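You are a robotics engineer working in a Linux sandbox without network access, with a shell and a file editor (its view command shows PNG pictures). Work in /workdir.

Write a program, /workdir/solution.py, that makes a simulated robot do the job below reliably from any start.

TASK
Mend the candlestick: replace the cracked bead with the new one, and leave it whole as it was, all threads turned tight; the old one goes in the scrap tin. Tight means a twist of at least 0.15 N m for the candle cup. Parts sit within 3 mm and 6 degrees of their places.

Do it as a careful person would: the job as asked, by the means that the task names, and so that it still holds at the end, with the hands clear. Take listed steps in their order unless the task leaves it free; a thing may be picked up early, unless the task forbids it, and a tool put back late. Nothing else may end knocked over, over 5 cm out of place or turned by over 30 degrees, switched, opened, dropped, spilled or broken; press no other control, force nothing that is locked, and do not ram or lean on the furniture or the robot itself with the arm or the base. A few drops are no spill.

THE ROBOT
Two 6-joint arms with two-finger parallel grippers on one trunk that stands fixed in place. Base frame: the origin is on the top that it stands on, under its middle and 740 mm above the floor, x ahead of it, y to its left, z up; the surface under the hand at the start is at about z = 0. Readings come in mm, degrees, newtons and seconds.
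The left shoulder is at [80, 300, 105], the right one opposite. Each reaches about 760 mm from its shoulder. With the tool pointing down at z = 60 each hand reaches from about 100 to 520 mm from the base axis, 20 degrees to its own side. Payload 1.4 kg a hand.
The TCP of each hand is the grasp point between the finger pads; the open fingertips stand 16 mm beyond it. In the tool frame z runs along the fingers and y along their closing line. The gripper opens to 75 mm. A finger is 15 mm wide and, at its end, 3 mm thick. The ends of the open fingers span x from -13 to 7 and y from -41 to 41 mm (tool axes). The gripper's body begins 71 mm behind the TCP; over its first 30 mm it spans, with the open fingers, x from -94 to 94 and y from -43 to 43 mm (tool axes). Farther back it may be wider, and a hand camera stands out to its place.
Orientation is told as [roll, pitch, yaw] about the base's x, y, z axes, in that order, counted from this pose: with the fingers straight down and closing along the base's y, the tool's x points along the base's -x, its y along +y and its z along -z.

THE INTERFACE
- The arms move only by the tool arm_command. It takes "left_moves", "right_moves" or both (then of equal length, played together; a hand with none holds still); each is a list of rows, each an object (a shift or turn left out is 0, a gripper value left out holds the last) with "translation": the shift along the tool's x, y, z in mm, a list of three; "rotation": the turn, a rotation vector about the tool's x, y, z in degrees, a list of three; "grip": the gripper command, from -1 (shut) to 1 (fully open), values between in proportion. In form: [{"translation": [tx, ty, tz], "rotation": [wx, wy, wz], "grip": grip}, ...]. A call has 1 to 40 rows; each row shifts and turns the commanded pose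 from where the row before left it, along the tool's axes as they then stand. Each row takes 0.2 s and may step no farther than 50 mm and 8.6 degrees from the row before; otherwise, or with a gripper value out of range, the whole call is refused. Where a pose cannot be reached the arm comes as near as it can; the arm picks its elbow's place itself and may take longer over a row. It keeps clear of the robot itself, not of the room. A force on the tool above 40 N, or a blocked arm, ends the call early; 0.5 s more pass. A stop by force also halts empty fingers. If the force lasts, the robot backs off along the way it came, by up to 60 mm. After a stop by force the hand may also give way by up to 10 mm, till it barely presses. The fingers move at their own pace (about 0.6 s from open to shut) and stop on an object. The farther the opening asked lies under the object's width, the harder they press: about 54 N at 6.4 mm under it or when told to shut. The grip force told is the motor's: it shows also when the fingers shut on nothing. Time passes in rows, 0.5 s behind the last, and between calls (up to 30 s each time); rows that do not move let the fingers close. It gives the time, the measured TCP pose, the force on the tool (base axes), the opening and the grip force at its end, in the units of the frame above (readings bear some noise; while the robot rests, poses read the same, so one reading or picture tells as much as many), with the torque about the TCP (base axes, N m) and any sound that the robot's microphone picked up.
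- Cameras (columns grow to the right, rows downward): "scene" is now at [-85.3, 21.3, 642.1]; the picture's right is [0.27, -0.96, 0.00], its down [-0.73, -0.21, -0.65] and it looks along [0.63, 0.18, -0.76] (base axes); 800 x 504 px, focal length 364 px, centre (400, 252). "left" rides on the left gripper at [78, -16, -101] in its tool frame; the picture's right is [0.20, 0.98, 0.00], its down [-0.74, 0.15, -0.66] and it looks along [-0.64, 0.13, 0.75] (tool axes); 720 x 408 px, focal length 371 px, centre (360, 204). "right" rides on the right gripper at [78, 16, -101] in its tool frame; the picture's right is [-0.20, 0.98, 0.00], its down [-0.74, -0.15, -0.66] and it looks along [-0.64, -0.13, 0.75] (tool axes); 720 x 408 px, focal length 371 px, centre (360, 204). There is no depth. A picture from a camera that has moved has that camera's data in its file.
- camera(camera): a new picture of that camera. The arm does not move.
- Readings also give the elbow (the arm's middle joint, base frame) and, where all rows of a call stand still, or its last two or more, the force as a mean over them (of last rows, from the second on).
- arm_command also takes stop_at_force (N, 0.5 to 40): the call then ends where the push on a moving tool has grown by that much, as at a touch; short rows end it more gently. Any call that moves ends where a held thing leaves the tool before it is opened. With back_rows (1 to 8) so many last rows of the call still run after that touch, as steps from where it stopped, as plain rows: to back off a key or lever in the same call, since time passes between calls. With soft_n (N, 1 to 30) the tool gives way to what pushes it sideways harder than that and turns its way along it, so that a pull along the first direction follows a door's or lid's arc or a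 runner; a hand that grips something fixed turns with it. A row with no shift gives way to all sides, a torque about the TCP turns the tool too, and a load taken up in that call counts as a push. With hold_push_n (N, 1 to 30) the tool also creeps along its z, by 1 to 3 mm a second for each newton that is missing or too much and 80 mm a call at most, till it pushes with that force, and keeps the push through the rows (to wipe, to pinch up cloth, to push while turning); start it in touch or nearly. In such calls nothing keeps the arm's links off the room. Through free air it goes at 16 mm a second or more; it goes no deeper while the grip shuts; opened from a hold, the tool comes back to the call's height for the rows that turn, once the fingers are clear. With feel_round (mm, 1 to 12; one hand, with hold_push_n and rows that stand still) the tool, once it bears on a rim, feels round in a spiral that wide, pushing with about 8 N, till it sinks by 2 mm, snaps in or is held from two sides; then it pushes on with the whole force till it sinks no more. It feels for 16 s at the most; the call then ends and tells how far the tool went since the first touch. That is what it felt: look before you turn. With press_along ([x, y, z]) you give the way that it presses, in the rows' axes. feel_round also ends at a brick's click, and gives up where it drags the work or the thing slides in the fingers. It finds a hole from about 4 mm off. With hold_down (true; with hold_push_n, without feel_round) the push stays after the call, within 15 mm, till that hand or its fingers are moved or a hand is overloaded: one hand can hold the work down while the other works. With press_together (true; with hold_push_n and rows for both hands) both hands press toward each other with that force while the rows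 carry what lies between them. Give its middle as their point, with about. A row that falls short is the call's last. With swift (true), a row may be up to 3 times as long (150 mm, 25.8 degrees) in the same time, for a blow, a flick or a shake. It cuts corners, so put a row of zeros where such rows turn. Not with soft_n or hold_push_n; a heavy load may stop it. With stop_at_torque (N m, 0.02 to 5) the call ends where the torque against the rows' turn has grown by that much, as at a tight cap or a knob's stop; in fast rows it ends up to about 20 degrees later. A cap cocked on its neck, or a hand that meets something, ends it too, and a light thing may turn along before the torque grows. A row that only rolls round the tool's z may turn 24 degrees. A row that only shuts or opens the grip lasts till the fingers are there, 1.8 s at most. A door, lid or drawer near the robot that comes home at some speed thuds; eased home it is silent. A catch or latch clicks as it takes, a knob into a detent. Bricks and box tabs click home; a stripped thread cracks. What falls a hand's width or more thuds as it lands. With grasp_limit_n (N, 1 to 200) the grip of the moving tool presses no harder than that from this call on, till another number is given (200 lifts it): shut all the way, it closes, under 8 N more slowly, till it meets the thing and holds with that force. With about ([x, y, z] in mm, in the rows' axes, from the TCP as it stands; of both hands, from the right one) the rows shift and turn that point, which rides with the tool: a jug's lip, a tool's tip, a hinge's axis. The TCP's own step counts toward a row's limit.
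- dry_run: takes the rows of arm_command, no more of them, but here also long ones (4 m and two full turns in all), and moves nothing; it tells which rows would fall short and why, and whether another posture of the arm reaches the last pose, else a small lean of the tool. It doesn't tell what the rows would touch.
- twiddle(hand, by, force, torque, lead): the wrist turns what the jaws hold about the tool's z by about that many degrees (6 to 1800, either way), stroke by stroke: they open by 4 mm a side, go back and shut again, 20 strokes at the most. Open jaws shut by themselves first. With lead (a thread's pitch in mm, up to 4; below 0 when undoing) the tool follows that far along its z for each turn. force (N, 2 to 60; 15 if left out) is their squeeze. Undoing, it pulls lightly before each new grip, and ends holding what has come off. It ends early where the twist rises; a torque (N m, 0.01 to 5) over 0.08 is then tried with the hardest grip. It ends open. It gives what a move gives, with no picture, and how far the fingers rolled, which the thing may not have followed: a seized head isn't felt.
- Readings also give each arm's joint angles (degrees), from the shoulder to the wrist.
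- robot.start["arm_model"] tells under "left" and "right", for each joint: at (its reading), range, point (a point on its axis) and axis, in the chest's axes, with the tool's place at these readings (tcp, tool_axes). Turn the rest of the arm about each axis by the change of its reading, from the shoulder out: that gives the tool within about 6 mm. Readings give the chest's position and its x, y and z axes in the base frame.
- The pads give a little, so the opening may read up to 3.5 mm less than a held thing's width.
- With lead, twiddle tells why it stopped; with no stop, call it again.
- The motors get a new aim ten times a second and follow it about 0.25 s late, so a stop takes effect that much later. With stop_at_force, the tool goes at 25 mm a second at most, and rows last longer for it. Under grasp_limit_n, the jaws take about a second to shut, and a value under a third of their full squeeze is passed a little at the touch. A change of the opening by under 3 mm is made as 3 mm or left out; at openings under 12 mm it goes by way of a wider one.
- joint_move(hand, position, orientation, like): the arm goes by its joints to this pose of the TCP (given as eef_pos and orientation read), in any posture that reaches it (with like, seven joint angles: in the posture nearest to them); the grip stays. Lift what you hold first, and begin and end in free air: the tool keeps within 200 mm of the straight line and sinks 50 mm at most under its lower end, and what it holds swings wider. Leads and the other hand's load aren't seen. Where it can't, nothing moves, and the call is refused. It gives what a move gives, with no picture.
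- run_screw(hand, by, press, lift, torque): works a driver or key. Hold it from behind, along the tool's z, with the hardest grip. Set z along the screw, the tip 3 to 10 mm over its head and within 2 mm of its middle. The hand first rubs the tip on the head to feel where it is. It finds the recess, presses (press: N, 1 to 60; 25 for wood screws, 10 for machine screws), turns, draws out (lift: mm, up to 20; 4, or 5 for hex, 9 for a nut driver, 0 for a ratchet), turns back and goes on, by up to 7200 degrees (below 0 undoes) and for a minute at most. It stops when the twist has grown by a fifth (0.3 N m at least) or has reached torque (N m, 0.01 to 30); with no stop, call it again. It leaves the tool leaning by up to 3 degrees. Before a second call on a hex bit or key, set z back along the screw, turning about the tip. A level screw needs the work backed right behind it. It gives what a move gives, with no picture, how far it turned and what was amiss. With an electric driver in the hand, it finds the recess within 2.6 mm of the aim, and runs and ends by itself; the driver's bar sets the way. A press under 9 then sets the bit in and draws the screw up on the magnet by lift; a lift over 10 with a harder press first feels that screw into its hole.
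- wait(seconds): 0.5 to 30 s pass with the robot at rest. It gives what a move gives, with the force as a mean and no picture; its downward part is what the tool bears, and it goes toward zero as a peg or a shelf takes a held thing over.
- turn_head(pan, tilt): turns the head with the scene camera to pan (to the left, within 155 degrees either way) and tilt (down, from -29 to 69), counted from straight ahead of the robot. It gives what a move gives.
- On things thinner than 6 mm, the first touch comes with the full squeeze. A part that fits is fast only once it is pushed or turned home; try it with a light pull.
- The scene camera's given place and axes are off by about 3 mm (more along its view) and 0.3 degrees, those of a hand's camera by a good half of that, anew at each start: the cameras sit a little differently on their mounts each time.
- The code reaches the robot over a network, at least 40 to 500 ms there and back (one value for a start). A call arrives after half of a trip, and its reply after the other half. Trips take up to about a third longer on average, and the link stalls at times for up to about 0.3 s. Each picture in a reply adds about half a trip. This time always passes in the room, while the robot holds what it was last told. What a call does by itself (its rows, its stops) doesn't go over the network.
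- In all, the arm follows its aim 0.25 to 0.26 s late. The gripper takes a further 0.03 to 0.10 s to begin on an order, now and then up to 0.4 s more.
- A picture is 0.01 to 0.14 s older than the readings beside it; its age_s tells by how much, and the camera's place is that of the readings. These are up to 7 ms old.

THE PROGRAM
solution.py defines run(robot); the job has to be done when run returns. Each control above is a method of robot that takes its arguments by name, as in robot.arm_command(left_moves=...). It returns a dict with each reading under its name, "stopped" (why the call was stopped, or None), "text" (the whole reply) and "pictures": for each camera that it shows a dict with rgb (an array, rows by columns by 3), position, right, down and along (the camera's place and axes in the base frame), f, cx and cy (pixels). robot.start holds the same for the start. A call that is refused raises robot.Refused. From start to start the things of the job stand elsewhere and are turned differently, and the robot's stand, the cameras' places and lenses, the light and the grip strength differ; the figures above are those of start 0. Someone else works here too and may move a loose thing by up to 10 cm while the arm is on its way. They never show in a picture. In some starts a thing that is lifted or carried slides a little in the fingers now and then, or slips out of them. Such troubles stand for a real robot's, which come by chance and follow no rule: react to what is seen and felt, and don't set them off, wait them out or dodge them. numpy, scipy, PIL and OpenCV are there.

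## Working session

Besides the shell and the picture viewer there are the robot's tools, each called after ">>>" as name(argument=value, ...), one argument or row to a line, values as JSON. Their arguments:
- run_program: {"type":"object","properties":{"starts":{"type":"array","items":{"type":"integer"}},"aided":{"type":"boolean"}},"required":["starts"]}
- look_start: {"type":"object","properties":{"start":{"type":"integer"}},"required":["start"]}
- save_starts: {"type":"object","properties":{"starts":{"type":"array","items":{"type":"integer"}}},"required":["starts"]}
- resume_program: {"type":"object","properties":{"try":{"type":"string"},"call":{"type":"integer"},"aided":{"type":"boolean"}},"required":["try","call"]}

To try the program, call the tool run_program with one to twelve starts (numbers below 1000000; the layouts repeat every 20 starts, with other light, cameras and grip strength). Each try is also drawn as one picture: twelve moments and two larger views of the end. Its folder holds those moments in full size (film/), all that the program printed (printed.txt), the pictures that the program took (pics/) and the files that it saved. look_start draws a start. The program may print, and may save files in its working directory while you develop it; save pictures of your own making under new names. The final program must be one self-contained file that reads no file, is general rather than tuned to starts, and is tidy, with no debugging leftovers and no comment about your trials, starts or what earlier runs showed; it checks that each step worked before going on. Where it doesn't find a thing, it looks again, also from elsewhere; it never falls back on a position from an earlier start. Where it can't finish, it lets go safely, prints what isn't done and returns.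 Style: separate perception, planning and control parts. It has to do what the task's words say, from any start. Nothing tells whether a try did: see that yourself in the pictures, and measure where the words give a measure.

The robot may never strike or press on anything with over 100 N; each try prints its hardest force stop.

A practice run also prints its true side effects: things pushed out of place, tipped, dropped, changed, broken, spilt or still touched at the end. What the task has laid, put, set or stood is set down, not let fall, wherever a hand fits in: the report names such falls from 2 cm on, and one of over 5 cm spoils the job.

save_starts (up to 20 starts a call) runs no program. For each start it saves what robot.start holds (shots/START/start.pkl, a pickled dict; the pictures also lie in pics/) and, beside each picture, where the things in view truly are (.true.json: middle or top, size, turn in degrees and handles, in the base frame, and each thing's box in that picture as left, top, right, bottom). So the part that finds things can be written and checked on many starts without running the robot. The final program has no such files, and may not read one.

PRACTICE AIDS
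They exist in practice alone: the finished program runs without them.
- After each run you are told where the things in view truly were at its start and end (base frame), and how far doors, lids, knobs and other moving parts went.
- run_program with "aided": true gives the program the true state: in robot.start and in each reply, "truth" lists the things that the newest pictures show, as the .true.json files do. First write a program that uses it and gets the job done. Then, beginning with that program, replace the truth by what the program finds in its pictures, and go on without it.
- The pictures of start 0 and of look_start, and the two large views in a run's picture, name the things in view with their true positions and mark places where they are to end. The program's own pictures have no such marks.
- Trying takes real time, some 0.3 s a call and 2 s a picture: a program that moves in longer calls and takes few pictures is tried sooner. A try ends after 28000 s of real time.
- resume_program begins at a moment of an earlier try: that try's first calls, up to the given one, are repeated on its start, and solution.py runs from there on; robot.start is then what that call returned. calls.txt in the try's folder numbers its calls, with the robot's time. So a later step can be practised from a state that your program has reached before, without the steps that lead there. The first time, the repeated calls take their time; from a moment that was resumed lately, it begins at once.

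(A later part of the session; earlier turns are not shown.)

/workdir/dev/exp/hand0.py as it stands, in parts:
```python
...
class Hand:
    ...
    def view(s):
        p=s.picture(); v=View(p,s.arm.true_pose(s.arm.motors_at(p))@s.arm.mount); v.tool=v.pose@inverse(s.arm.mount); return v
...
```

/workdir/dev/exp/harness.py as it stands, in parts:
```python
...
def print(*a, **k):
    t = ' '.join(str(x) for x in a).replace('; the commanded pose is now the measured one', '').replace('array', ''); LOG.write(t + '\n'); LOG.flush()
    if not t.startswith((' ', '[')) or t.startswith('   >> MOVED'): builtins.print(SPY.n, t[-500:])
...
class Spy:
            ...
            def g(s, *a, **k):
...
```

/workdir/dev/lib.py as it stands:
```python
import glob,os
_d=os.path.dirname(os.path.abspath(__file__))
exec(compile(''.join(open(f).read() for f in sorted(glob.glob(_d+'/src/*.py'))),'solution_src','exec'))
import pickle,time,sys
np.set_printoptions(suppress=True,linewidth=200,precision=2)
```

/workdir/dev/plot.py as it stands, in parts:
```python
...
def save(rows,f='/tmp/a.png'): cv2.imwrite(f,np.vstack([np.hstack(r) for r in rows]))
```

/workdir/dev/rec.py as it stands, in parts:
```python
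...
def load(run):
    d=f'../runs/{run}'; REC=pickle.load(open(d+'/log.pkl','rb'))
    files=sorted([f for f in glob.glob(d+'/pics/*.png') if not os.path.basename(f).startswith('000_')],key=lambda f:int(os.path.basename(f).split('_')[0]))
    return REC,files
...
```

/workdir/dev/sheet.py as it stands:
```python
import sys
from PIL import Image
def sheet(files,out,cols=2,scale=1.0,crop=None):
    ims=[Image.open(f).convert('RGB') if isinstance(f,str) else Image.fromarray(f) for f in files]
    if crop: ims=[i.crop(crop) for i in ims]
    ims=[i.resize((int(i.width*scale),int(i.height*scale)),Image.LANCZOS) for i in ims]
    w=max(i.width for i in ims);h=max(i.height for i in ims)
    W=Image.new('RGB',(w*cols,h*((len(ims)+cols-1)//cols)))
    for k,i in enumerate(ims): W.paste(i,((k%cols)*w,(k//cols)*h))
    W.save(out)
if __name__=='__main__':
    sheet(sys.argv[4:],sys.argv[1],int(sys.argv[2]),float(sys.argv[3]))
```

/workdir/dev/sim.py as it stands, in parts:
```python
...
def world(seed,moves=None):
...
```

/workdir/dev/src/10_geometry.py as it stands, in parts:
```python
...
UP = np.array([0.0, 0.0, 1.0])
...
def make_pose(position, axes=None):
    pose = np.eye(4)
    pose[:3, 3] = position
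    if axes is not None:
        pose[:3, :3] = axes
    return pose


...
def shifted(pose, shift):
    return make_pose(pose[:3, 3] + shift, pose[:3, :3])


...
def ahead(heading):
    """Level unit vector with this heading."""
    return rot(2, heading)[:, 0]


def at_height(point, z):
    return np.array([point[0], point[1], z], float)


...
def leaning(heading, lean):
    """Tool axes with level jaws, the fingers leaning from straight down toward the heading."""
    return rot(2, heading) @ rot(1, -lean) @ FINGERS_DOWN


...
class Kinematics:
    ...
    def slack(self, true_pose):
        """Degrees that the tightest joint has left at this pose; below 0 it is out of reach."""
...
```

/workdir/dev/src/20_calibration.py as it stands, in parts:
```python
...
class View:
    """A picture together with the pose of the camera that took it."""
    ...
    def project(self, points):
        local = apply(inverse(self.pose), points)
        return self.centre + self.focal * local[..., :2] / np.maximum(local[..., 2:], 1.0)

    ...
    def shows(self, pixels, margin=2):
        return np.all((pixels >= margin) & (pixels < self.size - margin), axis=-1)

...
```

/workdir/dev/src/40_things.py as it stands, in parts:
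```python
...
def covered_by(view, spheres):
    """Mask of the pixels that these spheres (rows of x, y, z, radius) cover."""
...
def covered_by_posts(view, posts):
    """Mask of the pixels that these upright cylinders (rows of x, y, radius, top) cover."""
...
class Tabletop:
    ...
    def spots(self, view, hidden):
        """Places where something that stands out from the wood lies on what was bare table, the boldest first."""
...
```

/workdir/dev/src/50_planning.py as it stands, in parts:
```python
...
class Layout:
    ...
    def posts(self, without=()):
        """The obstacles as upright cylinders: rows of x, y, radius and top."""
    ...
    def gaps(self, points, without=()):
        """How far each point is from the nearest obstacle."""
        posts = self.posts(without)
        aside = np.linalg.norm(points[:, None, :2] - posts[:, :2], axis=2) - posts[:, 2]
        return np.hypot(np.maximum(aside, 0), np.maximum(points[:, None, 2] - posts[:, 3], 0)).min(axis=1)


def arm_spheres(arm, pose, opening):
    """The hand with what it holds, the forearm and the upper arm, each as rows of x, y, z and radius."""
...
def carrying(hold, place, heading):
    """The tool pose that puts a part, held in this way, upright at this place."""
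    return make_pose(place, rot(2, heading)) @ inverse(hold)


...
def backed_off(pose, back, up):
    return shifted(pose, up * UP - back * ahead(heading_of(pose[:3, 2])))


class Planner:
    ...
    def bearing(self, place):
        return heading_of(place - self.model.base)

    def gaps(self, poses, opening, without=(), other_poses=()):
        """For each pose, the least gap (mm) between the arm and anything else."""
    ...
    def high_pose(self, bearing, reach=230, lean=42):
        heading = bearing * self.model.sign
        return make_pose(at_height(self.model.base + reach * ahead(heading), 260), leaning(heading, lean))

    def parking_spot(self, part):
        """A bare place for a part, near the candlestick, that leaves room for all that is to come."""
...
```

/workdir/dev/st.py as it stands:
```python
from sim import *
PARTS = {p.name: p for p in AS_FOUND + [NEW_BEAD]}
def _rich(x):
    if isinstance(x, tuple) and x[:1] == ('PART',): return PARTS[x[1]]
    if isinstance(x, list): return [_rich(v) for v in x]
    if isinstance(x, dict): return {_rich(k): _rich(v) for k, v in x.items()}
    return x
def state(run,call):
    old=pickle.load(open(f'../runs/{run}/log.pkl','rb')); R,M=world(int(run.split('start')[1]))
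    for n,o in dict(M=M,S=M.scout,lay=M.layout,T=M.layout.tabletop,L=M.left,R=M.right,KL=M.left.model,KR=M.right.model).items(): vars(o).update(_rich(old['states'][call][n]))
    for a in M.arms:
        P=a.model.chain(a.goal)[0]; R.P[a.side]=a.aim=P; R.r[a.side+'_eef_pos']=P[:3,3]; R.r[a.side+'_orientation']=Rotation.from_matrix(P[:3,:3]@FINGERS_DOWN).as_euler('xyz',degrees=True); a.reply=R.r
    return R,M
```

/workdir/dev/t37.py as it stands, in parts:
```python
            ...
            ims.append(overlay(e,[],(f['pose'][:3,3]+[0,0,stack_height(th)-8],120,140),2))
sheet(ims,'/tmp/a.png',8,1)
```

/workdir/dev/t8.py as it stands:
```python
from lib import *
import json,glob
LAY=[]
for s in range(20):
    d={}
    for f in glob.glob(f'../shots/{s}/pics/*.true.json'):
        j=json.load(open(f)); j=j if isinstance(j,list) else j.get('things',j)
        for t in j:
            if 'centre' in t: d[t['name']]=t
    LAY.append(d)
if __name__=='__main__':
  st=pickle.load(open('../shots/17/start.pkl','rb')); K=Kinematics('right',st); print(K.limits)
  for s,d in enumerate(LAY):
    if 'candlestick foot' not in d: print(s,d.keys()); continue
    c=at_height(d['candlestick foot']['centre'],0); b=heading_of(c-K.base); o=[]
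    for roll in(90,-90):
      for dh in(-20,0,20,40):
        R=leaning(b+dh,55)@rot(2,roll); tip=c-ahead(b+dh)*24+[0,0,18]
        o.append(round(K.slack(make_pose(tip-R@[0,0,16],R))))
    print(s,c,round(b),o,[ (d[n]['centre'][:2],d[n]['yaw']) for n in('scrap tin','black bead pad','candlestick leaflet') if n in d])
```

```bash
cd /workdir/dev; awk '/^\[1[6-9][0-9] /{p=1} /^\[3[0-9][0-9] /{p=0} p' ../runs/042_start35/log.txt | cut -c1-200; sed -n 176,190p ../runs/042_start35/calls.txt
```

```text
[165 376s] park left drip pan
   confirm_part #[32] 0.58 at [371.9  65.9  -3.5] d [ 0.4  0.6 -3.5] | drip pan err [-11.1   2.9  -3.8] t0 y-114.0
[172 390s] take_from_rod
   confirm_stick #[33] 0.35 at [169.3   2.   -0.2] d [-0.3 -0.2  0.1] | candlestick foot err [-8.7 -0.  -0.2] t0 y-147.0
   width -0.8999999999999986
[180 407s] park left red bead
   >> MOVED candle cup [281.0, 80.0, 19.0] [260.0, 105.0, 16.0] 84
   confirm_part #[34] 0.57 at [423.2 -36.   -3.5] d [ 1.2  1.6 -3.5] | jasper bead err [-9.8  2.  -3.5] t0 y-119.0
[186 420s] take_from_rod
   confirm_stick #[35] 0.34 at [169.4   2.   -0.4] d [ 0.1  0.1 -0.1] | candlestick foot err [-8.6  0.  -0.4] t0 y-147.0
   width -1.6999999999999993
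[194 438s] park left upper collar
   confirm_part #[36] 0.39 at [369.1 360.5  -1.1] d [-0.1  0.4 -1.1] | silver collar err [-20.9  -0.5  -1.1] t0 y-64.0
[200 453s] take_from_rod
   confirm_stick #[37] 0.34 at [169.2   1.9   0.2] d [-0.2 -0.1  0.6] | candlestick foot err [-8.8 -0.1  0.2] t0 y-147.0
   width -2.1000000000000014
[207 472s] park left baluster
   confirm_part #[38] 0.40 at [449.5 142.8  -5.9] d [ 0.   0.1 -5.9] | silver baluster err [-7.5  0.8 -5.9] t0 y-98.0
[213 486s] take_from_rod
   confirm_stick #[39] 0.38 at [168.5   1.6   0.5] d [-0.7 -0.3  0.2] | candlestick foot err [-9.5 -0.4  0.5] t0 y-147.0
   width -2.0
[220 505s] park left lower collar
   confirm_part #[40] 0.50 at [342.4 439.3  -3.2] d [-0.7  1.2 -3.2] | silver collar err [-14.6   2.3  -3.2] t0 y-51.0
[226 520s] take_from_rod
   locate_stick #[41, 42] 0.39 at [166.7   5.1   5. ] d [-1.8  3.5  5. ] | candlestick foot err [-11.3   3.1   5. ] t0 y-147.0
   confirm_stick #[43] 0.31 at [166.7   5.1   2.7] d [ 0.   0.  -2.2] | candlestick foot err [-11.3   3.1   2.7] t0 y-147.0
   width -0.7999999999999972
[239 560s] put_in_tin right cracked bead
   !! 243 571.2 stopped in row 8 (right hand): the held thing left the tool None twist 0.02 w 50.1 29.8 yaw 34.8
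SLIP ['cracked bead'] [259.7, 432.6, 262.5] [([166.0, -318.0, 17.0], 129)]
Trouble: stopped in row 8 (right hand): the held thing left the tool.
[243 571s] recover
   locate_stick #[46, 47] 0.41 at [167.4   4.3   2.7] d [ 0.7 -0.8  2.7] | candlestick foot err [-9.6  2.3  2.7] t0 y-147.0
[249 587s] put_in_tin right cracked bead
Trouble: the cracked bead slipped out of the jaws.
[253 597s] recover
   locate_stick #[50, 51] 0.41 at [167.    3.9   2.2] d [-0.3 -0.3  2.2] | candlestick foot err [-10.    1.9   2.2] t0 y-147.0
[262 624s] find cracked bead
[262 624s] finds_in_tin
   -> False
[268 635s] finds_on_rod cracked bead
   locate_stick #[56, 57] 0.40 at [166.9   5.3   3.2] d [-0.2  1.3  3.2] | candlestick foot err [-10.1   3.3   3.2] t0 y-147.0
   -> False
[273 649s] find_on_table cracked bead
   locate_part #[59] 0.04 at [ 44.8 442.   -8.8] d [ 9.8 -8.  -8.8] | silver collar err [-312.2    5.    -0.8] t0 y-51.0
   locate_part #[60] 0.04 at [ 45.4 450.4 -11.1] d [ 10.4   0.4 -11.1] | silver collar err [-311.6   13.4   -3.1] t0 y-51.0
   locate_part #[61] 0.17 at [ -33.3 -514.2   -2.5] d [-13.3   5.8  -2.5] | cracked bead err [-145.3 -218.2   -4.5] t39 y21.0
   locate_part #[62] 0.10 at [ -13.9 -522.6  -11.9] d [  6.1  -2.6 -11.9] | cracked bead err [-125.9 -226.6  -13.9] t39 y21.0
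   locate_part #[64] 0.40 at [ 101.3 -297.6    4. ] d [-4.2 -7.   4. ] | cracked bead err [-10.7  -1.6   2. ] t39 y21.0
[290 705s] take_from_table cracked bead
   locate_part #[65] 0.21 at [ 101.6 -296.8   -2.1] d [ 3.1 10.2 -2.1] | cracked bead err [-10.4  -0.8  -4.1] t39 y21.0
Trouble: the cracked bead is not where it was.
[291 705s] recover
   locate_stick #[66, 67] 0.40 at [167.2   4.8   3. ] d [ 0.3 -0.5  3. ] | candlestick foot err [-9.8  2.8  3. ] t0 y-147.0
[297 728s] find cracked bead
[297 728s] finds_in_tin
   -> False
176 397.7 s arm_command
177 399.1 s arm_command
178 400.8 s arm_command
179 402.8 s arm_command
180 407.1 s arm_command
181 411.4 s arm_command
182 413.3 s arm_command
183 416.1 s arm_command
184 417.4 s arm_command
185 419.9 s arm_command
186 420.2 s camera
187 423.4 s arm_command
188 426.1 s arm_command
189 426.4 s camera
190 428.5 s arm_command
```

View /workdir/runs/042_start35/film.png

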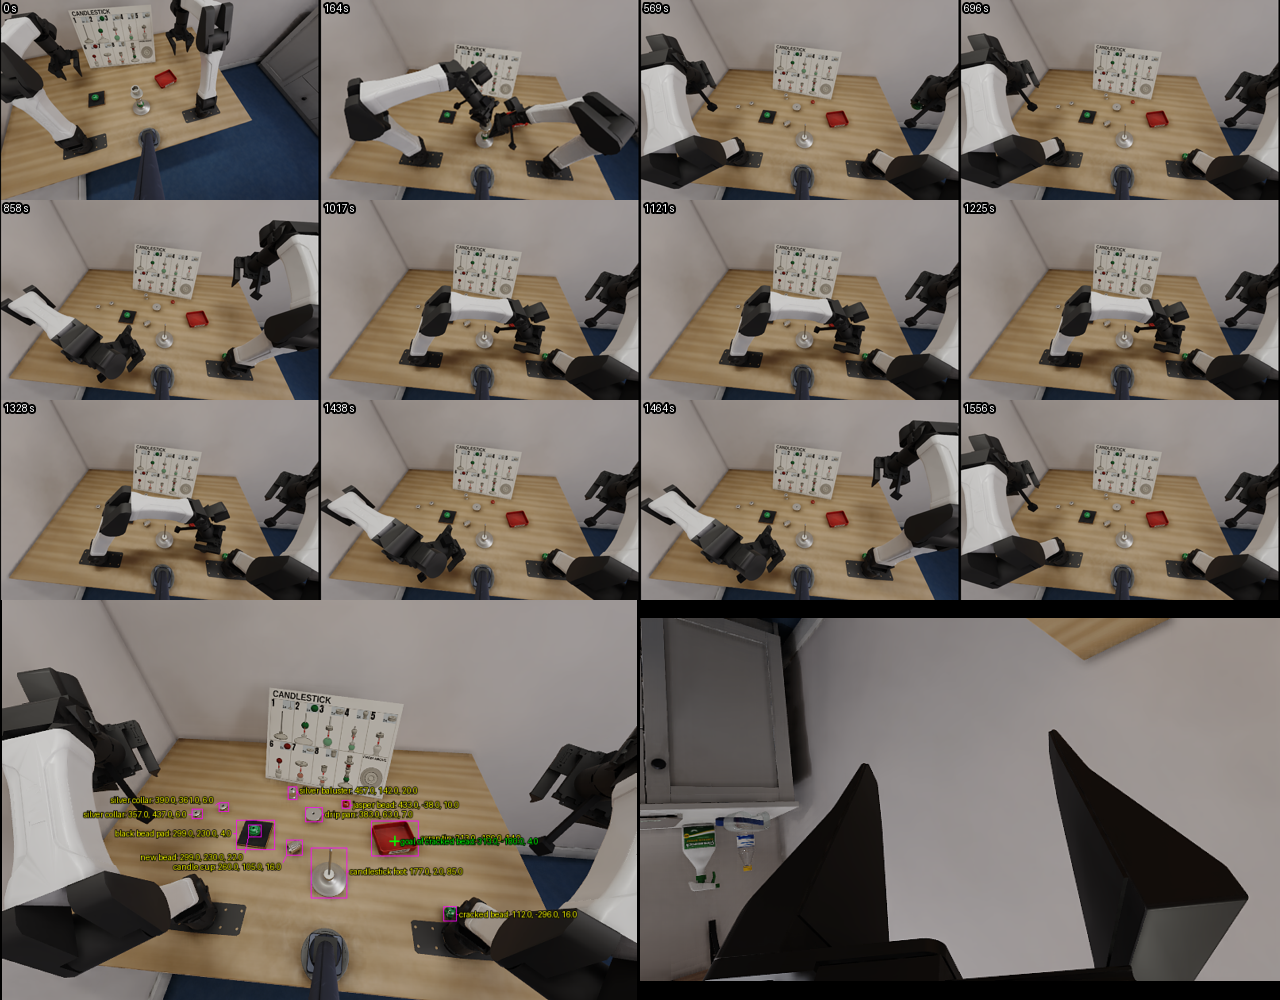

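```bash
cd /workdir/dev; cat > /tmp/e2.py <<'P'
from st import *
R,M=state('042_start35',180); a=M.left; pl=M.plan[a]; lay=M.layout
spot=pl.parking_spot(a.held); pose=carrying(a.hold,spot,pl.bearing(spot)); print(spot,{k.name:v[:3,3] for k,v in lay.loose.items()})
a.held=None
for t in (0,.25,.5,.75,1):
    P=shifted(backed_off(pose,50*t,35*t),-5*UP); h=arm_spheres(a,P,48)[0]; g=lay.gaps(h[:,:3],['table'])-h[:,3]; print(t,g.min(),h[g.argmin()])
P
./py /tmp/e2.py; awk '/^\[1[8-9][0-9] /{p=1} /^\[3[4-9][0-9] /{p=0} p' ../runs/042_start36/log.txt | cut -c1-170 | awk '/locate_part/{if($4+0<0.2 && $3+0<0.2)next} 1' | head -70
```

```text
[422.02 -37.59   0.  ] {'new bead': array([287.59, 232.48,   6.  ]), 'candle cup': array([267.59,  83.24,  -0.75]), 'drip pan': array([371.86,  65.93,  -3.5 ])}
0 14.792741868495078 [310.09  55.42  32.03  19.  ]
0.25 2.8971175219757193 [300.92  63.91  40.78  19.  ]
0.5 -3.093538572860936 [291.74  72.4   49.53  19.  ]
0.75 2.4906615059029704 [268.95  66.24  58.24  19.  ]
1 11.240592591293208 [259.78  74.73  66.99  19.  ]
[181 389s] park left upper collar
   confirm_part #[36] 0.51 at [496.4 409.6  -2.6] d [-0.2  0.7 -2.6] | silver collar err [-9.6 -0.4 -2.6] t0 y-46.0
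[187 402s] take_from_rod
   confirm_stick #[37] 0.42 at [376.8 108.1   0.5] d [-0.2 -0.4  0.4] | candlestick foot err [-7.2 -0.9  0.5] t0 y-92.0
   width -1.5
[194 420s] park left baluster
   !! 195 423.4 stopped in row 15 (left hand): the held thing left the tool None twist 0.04 w 19.0 0.0 yaw -72.8
SLIP ['silver baluster'] [148.7, 13.5, 133.2] [([108.0, 2.0, 20.0], 121)]
Trouble: stopped in row 15 (left hand): the held thing left the tool.
[195 423s] recover
   locate_stick #[38, 39] 0.39 at [374.6 108.4   2.8] d [-2.2  0.3  2.8] | candlestick foot err [-8.4  0.4  2.8] t0 y-91.0
[200 438s] find baluster
[200 438s] finds_on_rod baluster
   locate_stick #[40, 41] 0.40 at [374.3 108.8   3.2] d [-0.3  0.3  3.2] | candlestick foot err [-8.7  0.8  3.2] t0 y-91.0
   -> False
[204 445s] find_on_table baluster
   locate_part #[92] 0.20 at [538.1 127.4   3.8] d [ -1.9 -17.6   3.8] | candle cup err [100.1 -86.6   4.8] t0 y-73.0
   >> MOVED candle cup [438.0, 214.0, 19.0] [456.0, 156.0, 19.0] 0
   >> MOVED candle cup [456.0, 156.0, 19.0] [462.0, 137.0, 19.0] 0
Trouble: the baluster was not found.
[338 802s] recover
   locate_stick #[102, 103] 0.39 at [374.5 108.4   3. ] d [ 0.2 -0.3  3. ] | candlestick foot err [-8.5  0.4  3. ] t0 y-91.0
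```

View /workdir/runs/042_start36/film.png

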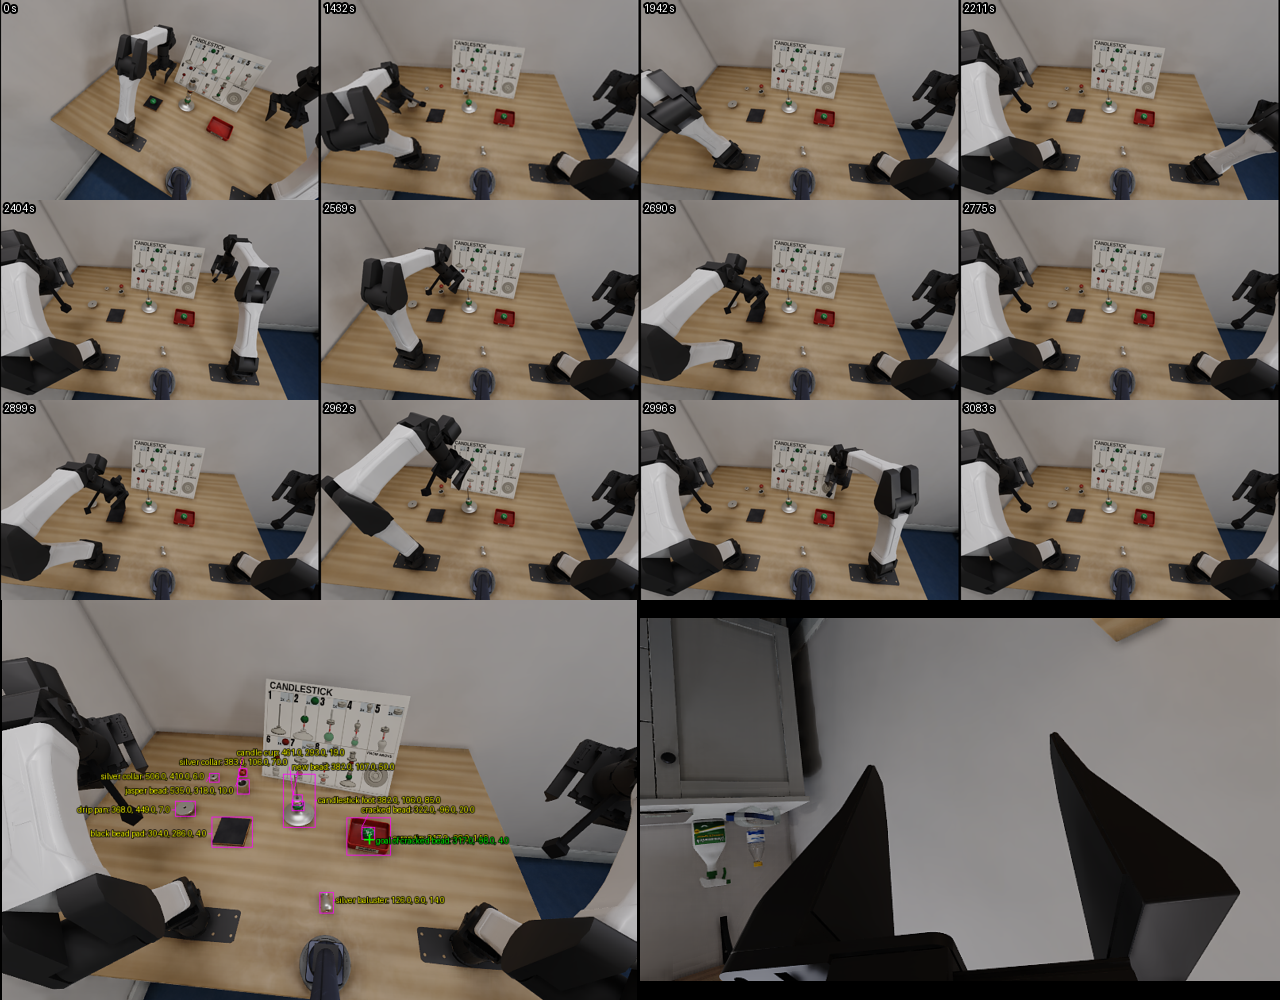

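```bash
cd /workdir/dev; grep -n -B5 -A3 "MOVED" ../runs/042_start36/log.txt | cut -c1-170 | head -14; sed -n 320,328p ../runs/042_start36/calls.txt; cat > /tmp/e2.py <<'P'
from rec import *
REC,files=load('042_start36')
for f in REC['fits']:
    if 92<=f['views'][0][0]<=100: print(f['who'],f['views'][0][0],[a[0][:3,3] for a in f['arms']],f['views'][0][1][:3,3],[t['centre'] for t in f['views'][0][5] if 'cup' in t['name']])
print([t for f in REC['fits'] for t in f['views'][0][5] if 'balu' in t['name']][-1])
P
./py /tmp/e2.py; for s in 31 32 33 34 37; do grep -B5 "^Trouble" ../runs/042_start$s/log.txt | cut -c1-330; echo; done
```

```text
90-   locate_part #[86] 0.01 at [ 339.6 -666.6   -8.4] d [-5.4 -1.6 -8.4] | silver baluster err [ 213.6 -672.6   -2.4] t84 y-96.0
91-   locate_part #[89] 0.09 at [620.  276.    7.1] d [ 5.  -9.   7.1] | jasper bead err [ 85.  -42.   17.1] t0 y-57.0
92-   locate_part #[90] 0.12 at [610.5 282.    0.4] d [-4.5 -3.   0.4] | jasper bead err [ 75.5 -36.   10.4] t0 y-57.0
93-   locate_part #[91] 0.12 at [526.9 139.1 -11.9] d [-13.1  -5.9 -11.9] | candle cup err [ 88.9 -74.9 -10.9] t0 y-73.0
94-   locate_part #[92] 0.20 at [538.1 127.4   3.8] d [ -1.9 -17.6   3.8] | candle cup err [100.1 -86.6   4.8] t0 y-73.0
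95:   >> MOVED candle cup [438.0, 214.0, 19.0] [456.0, 156.0, 19.0] 0
96:   >> MOVED candle cup [456.0, 156.0, 19.0] [462.0, 137.0, 19.0] 0
97-   locate_part #[95] 0.11 at [492.8 110.4  11.1] d [12.8  0.4 11.1] | cracked bead err [109.8   2.4 -18.9] t0 y-92.0
98-   locate_part #[96] 0.15 at [485.2 104.1  11.9] d [ 5.2 -5.9 11.9] | candle cup err [ 23.2 -32.9  12.9] t0 y-74.0
99-   locate_part #[97] 0.05 at [  9.5 618.6  10.3] d [ 9.5 -1.4 10.3] | drip pan err [-358.5  169.6   23.3] t0 y-33.0
320 750.9 s arm_command
321 751.2 s camera
322 759.5 s arm_command
323 762.9 s arm_command
324 765.6 s arm_command
325 765.8 s camera
326 775.2 s arm_command
327 776.0 s arm_command
328 776.2 s camera
locate_part 92 [array([459.54, 115.5 , 122.89]), array([ 302.09, -159.89,  260.57])] [365.77  81.63 204.04] [[438.0, 214.0, 19.0]]
locate_part 95 [array([395.8 , 192.91,  83.15]), array([196.51, -58.82, 258.94])] [350.23 -67.98 163.95] [[438.0, 214.0, 19.0]]
locate_part 96 [array([395.8 , 192.91,  83.15]), array([196.51, -58.82, 258.94])] [307.37 277.08 122.09] [[462.0, 137.0, 19.0]]
locate_part 97 [array([-17.14, 517.68, 102.57]), array([196.51, -58.82, 258.94])] [158.87 469.91 159.92] [[462.0, 137.0, 19.0]]
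locate_part 98 [array([-17.14, 517.68, 102.57]), array([196.51, -58.82, 258.94])] [-35.16 405.56 160.91] [[462.0, 137.0, 19.0]]
locate_part 100 [array([460.11, 145.45, 105.54]), array([196.51, -58.82, 258.94])] [209.59  31.85 120.6 ] [[462.0, 137.0, 19.0]]
{'name': 'silver baluster', 'centre': [126.0, 6.0, 14.0], 'size': [30.0, 30.0, 40.0], 'yaw': -96.0, 'tilt': 84, 'foot_top_z': [-7.0, 34.0]}
[535 1310s] _turn_home  
   cup -0.07 (-72.0, 180.0) -66.0 -6.0 twist -0.04
   home True 12 [0.13, 0.1, 0.18, 0.11, 0.09, 0.17, 0.36, 0.24, 0.27, 0.31, 0.32, 0.38]
[550 1329s] _release_cup
   !! REACH 551 ["left hand out of reach, approached as far as the arm can: row 1 (row 1: the arm can't take that pose from this posture; short by 0.0 mm and 6.0 degrees)"] [196.6, 60.0, 208.2] [202.7, 38.7, 25.5]
Trouble: the left arm fell short.

   passes 0 [ -3.7   3.8 -10.1]
   find_rod #[75] 0.58 at [228.   58.5  -3.7] d [ 0.   0.  -2.9] | candlestick foot err [-8.   1.5 -3.7] t0 y-77.0
   find_rod #[76] 0.46 at [228.   58.5  -5.3] d [ 0.   0.  -4.5] | candlestick foot err [-8.   1.5 -5.3] t0 y-77.0
   find_in_jaws #[76] 0.08 at [225.4  61.  162.8] d [-0.3  0.5  3.3] | silver baluster err [-8.5  3.   0.8] t8 y-74.0
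   find_in_jaws #[75] 0.34 at [225.6  61.2 162.5] d [ 0.2  0.2 -0.3] | silver baluster err [-8.3  3.2  0.5] t8 y-74.0
Trouble: the baluster is not seen in the jaws.

   confirm_stick #[108] 0.36 at [335.2 132.7  -1.7] d [-1.2 -1.1 -2.3] | candlestick foot err [-4.8 -2.3 -1.7] t0 y-90.0
   confirm_stick #[109] 0.36 at [336.3 133.6   0. ] d [-0.1 -0.1 -0.6] | candlestick foot err [-3.7 -1.4  0. ] t0 y-90.0
   cup 4 (-101.0, 184.0) -90.0 -11.0 twist 0.02
   cup 3.72 (160.0, 184.0) -90.0 -110.0 twist 0.03
   !! REACH 487 ["left hand out of reach, approached as far as the arm can: row 1 (row 1: the arm can't take that pose from this posture; short by 0.0 mm and 4.0 degrees)"] [342.9, 132.1, 200.5] [326.7, 111.4, 35.4]
Trouble: the left arm fell short.

   confirm_stick #[71] 0.38 at [284.2 161.2   1.5] d [-0.1 -0.6  0.4] | candlestick foot err [-7.8  0.2  1.5] t0 y-27.0
[335 750s] take_from_table upper collar
   locate_part #[72] 0.55 at [326.6 464.9  -0.3] d [-0.7 -1.8  1. ] | silver collar err [-9.4 -4.1 -0.3] t0 y19.0
   locate_part #[73] 0.53 at [326.2 466.1  -0.3] d [-1.  -0.6  1. ] | silver collar err [-9.8 -2.9 -0.3] t0 y19.0
   confirm_part #[74] 0.11 at [329.3 461.1   5.7] d [ 2.2 -5.2  6.8] | silver collar err [-57.7  12.1   5.7] t0 y22.0
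Trouble: the upper collar is not where it was.

   passes 0 [-2.7  3.9 -9.7]
   find_rod #[70] 0.54 at [269.4  69.8  -2.5] d [ 0.   0.  -3.2] | candlestick foot err [-10.6  -1.2  -2.5] t0 y-61.0
   find_rod #[71] 0.44 at [269.4  69.8  -3.8] d [ 0.   0.  -4.5] | candlestick foot err [-10.6  -1.2  -3.8] t0 y-61.0
   find_in_jaws #[71] 0.10 at [268.2  71.7 157.5] d [ 0.5 -0.6 -0.3] | silver baluster err [-10.6  -0.4   0.5] t7 y-76.0
   find_in_jaws #[70] 0.34 at [268.5  72.  157.9] d [0.3 0.3 0.4] | silver baluster err [-10.3  -0.2   0.9] t7 y-76.0
Trouble: the baluster is not seen in the jaws.
```

```bash
cd /workdir/dev; mkdir -p bak; cp -r src bak/src_042; cp exp/harness.py bak/harness_042.py; sed -n 1,60p src/20_calibration.py; cat > /tmp/e2.py <<'P'
from sim import *
R,M=world(0); a=M.left; pl=M.plan[a]
print('feasible leans by reach / heading offset, TCP z=22')
for reach in (180,250,320,400,470):
    row=[]
    for off in (0,45,90,135,180):
        ok=[L for L in range(-50,60,5) if a.model.slack(make_pose(at_height(a.model.base+reach*ahead(-20),22),leaning(-20+off,L)))>2]
        row.append(f'{off}:{(ok[0],ok[-1]) if ok else None}')
    print(reach,*row)
P
./py /tmp/e2.py
```

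```text
# ======================================================================================
# Perception, part 1: pictures, and the calibration of the arms on the printed leaflet.
# ======================================================================================

# Only where the search for the leaflet begins.
LEAFLET_ABOUT = make_pose((555, 60, 130), rot(1, 30) @ np.array([[0, 0, 1], [-1, 0, 0], [0, -1, 0]]))


class View:
    """A picture together with the pose of the camera that took it."""

    def __init__(self, picture, pose=None):
        self.rgb = np.ascontiguousarray(picture["rgb"], np.uint8)
        self.pose = read_camera_pose(picture) if pose is None else pose
        self.focal = picture["f"]
        self.centre = np.array([picture["cx"], picture["cy"]]) - 0.5
        self.size = np.array(self.rgb.shape[1::-1])

    @property
    def origin(self):
        return self.pose[:3, 3]

    def project(self, points):
        local = apply(inverse(self.pose), points)
        return self.centre + self.focal * local[..., :2] / np.maximum(local[..., 2:], 1.0)

    def rays(self, pixels):
        flat = (np.asarray(pixels, float) - self.centre) / self.focal
        return np.concatenate([flat, np.ones_like(flat[..., :1])], axis=-1) @ self.pose[:3, :3].T

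    def on_level(self, pixels, z):
        rays = self.rays(pixels)
        return self.origin + rays * (z - self.origin[2]) / np.minimum(rays[..., 2:], -1e-3)

    def shows(self, pixels, margin=2):
        return np.all((pixels >= margin) & (pixels < self.size - margin), axis=-1)

    def homography(self, plane):
        """From the x, y of a plane, given as a pose whose axes may be scaled, to pixels."""
        lens = np.array([[self.focal, 0, self.centre[0]], [0, self.focal, self.centre[1]], [0, 0, 1]])
        return lens @ (inverse(self.pose) @ plane)[:3][:, [0, 1, 3]]


def map_points(homography, points):
    mapped = np.c_[points, np.ones(len(points))] @ homography.T
    return mapped[:, :2] / mapped[:, 2:]


class Calibration:
    """Bundle adjustment of both arms' errors on the print of the leaflet, which is flat.

    The leaflet's pose has x to its right, y down its face and z into it.
    """

    SCALE = 1.4                                   # px for each mm of a straightened picture
    PATCH, SEARCH = 12, 6
    PLAY = np.array([0.06, 0.03, 0.03, 0.04, 0.1, 0.05])
    ARM_PRIOR = np.array([3, 1, 1, 5, 5, 5] + [15, 15, 8] + [0.5] * 3 + [0.2] * 3, float)
    SCENE_PRIOR = np.array([3, 3, 3, 0.3, 0.3, 0.3])
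    OPEN_FINGERTIPS = np.array([[5.5, -39, 14.7], [5.5, 39, 14.7]])
feasible leans by reach / heading offset, TCP z=22
180 0:(-45, 25) 45:(-50, 30) 90:(-50, 35) 135:(-10, -10) 180:None
250 0:(-35, 35) 45:(-40, 50) 90:(-50, 40) 135:(-35, -20) 180:None
320 0:(-20, 45) 45:(-30, 55) 90:(-50, 50) 135:(-50, -45) 180:None
400 0:(-10, 55) 45:(-15, 55) 90:(-50, 55) 135:None 180:None
470 0:(5, 55) 45:(0, 55) 90:(-40, 45) 135:None 180:None
```

```bash
cd /workdir/dev; cat > /tmp/e2.py <<'P'
from rec import *
from st import state
REC,files=load('042_start36'); R,M=state('042_start36',200); lay=M.layout
vs=[v for v in REC['views'] if 'scene' in files[v[0]-1]]; print([v[0] for v in vs][:30])
def V(v): return View(dict(rgb=np.array(Image.open(files[v[0]-1]).convert('RGB')),f=v[2],cx=v[3][0]+.5,cy=v[3][1]+.5),v[1])
v=[v for v in vs if v[0]>41][0]; view=V(v)
hid=covered_by_posts(view,lay.posts(['table']))|covered_by(view,np.vstack([p for a in M.arms for p in arm_spheres(a,M.plan[a].high_pose(35),75)]))
im=view.rgb.copy(); im[hid]=(im[hid]*.6+[0,0,80]).astype(np.uint8)
T=lay.tabletop
for p in view.project(T.points[T.bare][::3]): 
    if view.shows(p): im[int(p[1]),int(p[0])]=(0,255,0)
for k,p in enumerate(T.spots(view,hid)): cv2.putText(im,str(k),tuple(view.project(p).astype(int)),0,.5,(255,255,0))
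ref=V(vs[2]); d=np.abs(np.log(cv2.GaussianBlur(view.rgb.astype('f4'),(0,0),1)+10)-np.log(cv2.GaussianBlur(ref.rgb.astype('f4'),(0,0),1)+10))
Image.fromarray(np.vstack([im,np.clip(d*600,0,255).astype('u1')])).save('/tmp/a.png')
P
./py /tmp/e2.py
```

```text
[22, 23, 24, 27, 42, 46, 54, 59, 64, 73, 74, 79, 87, 93, 99, 106, 110, 117, 126, 130, 134, 139, 147, 155, 158, 161, 168, 171, 177, 184]
```

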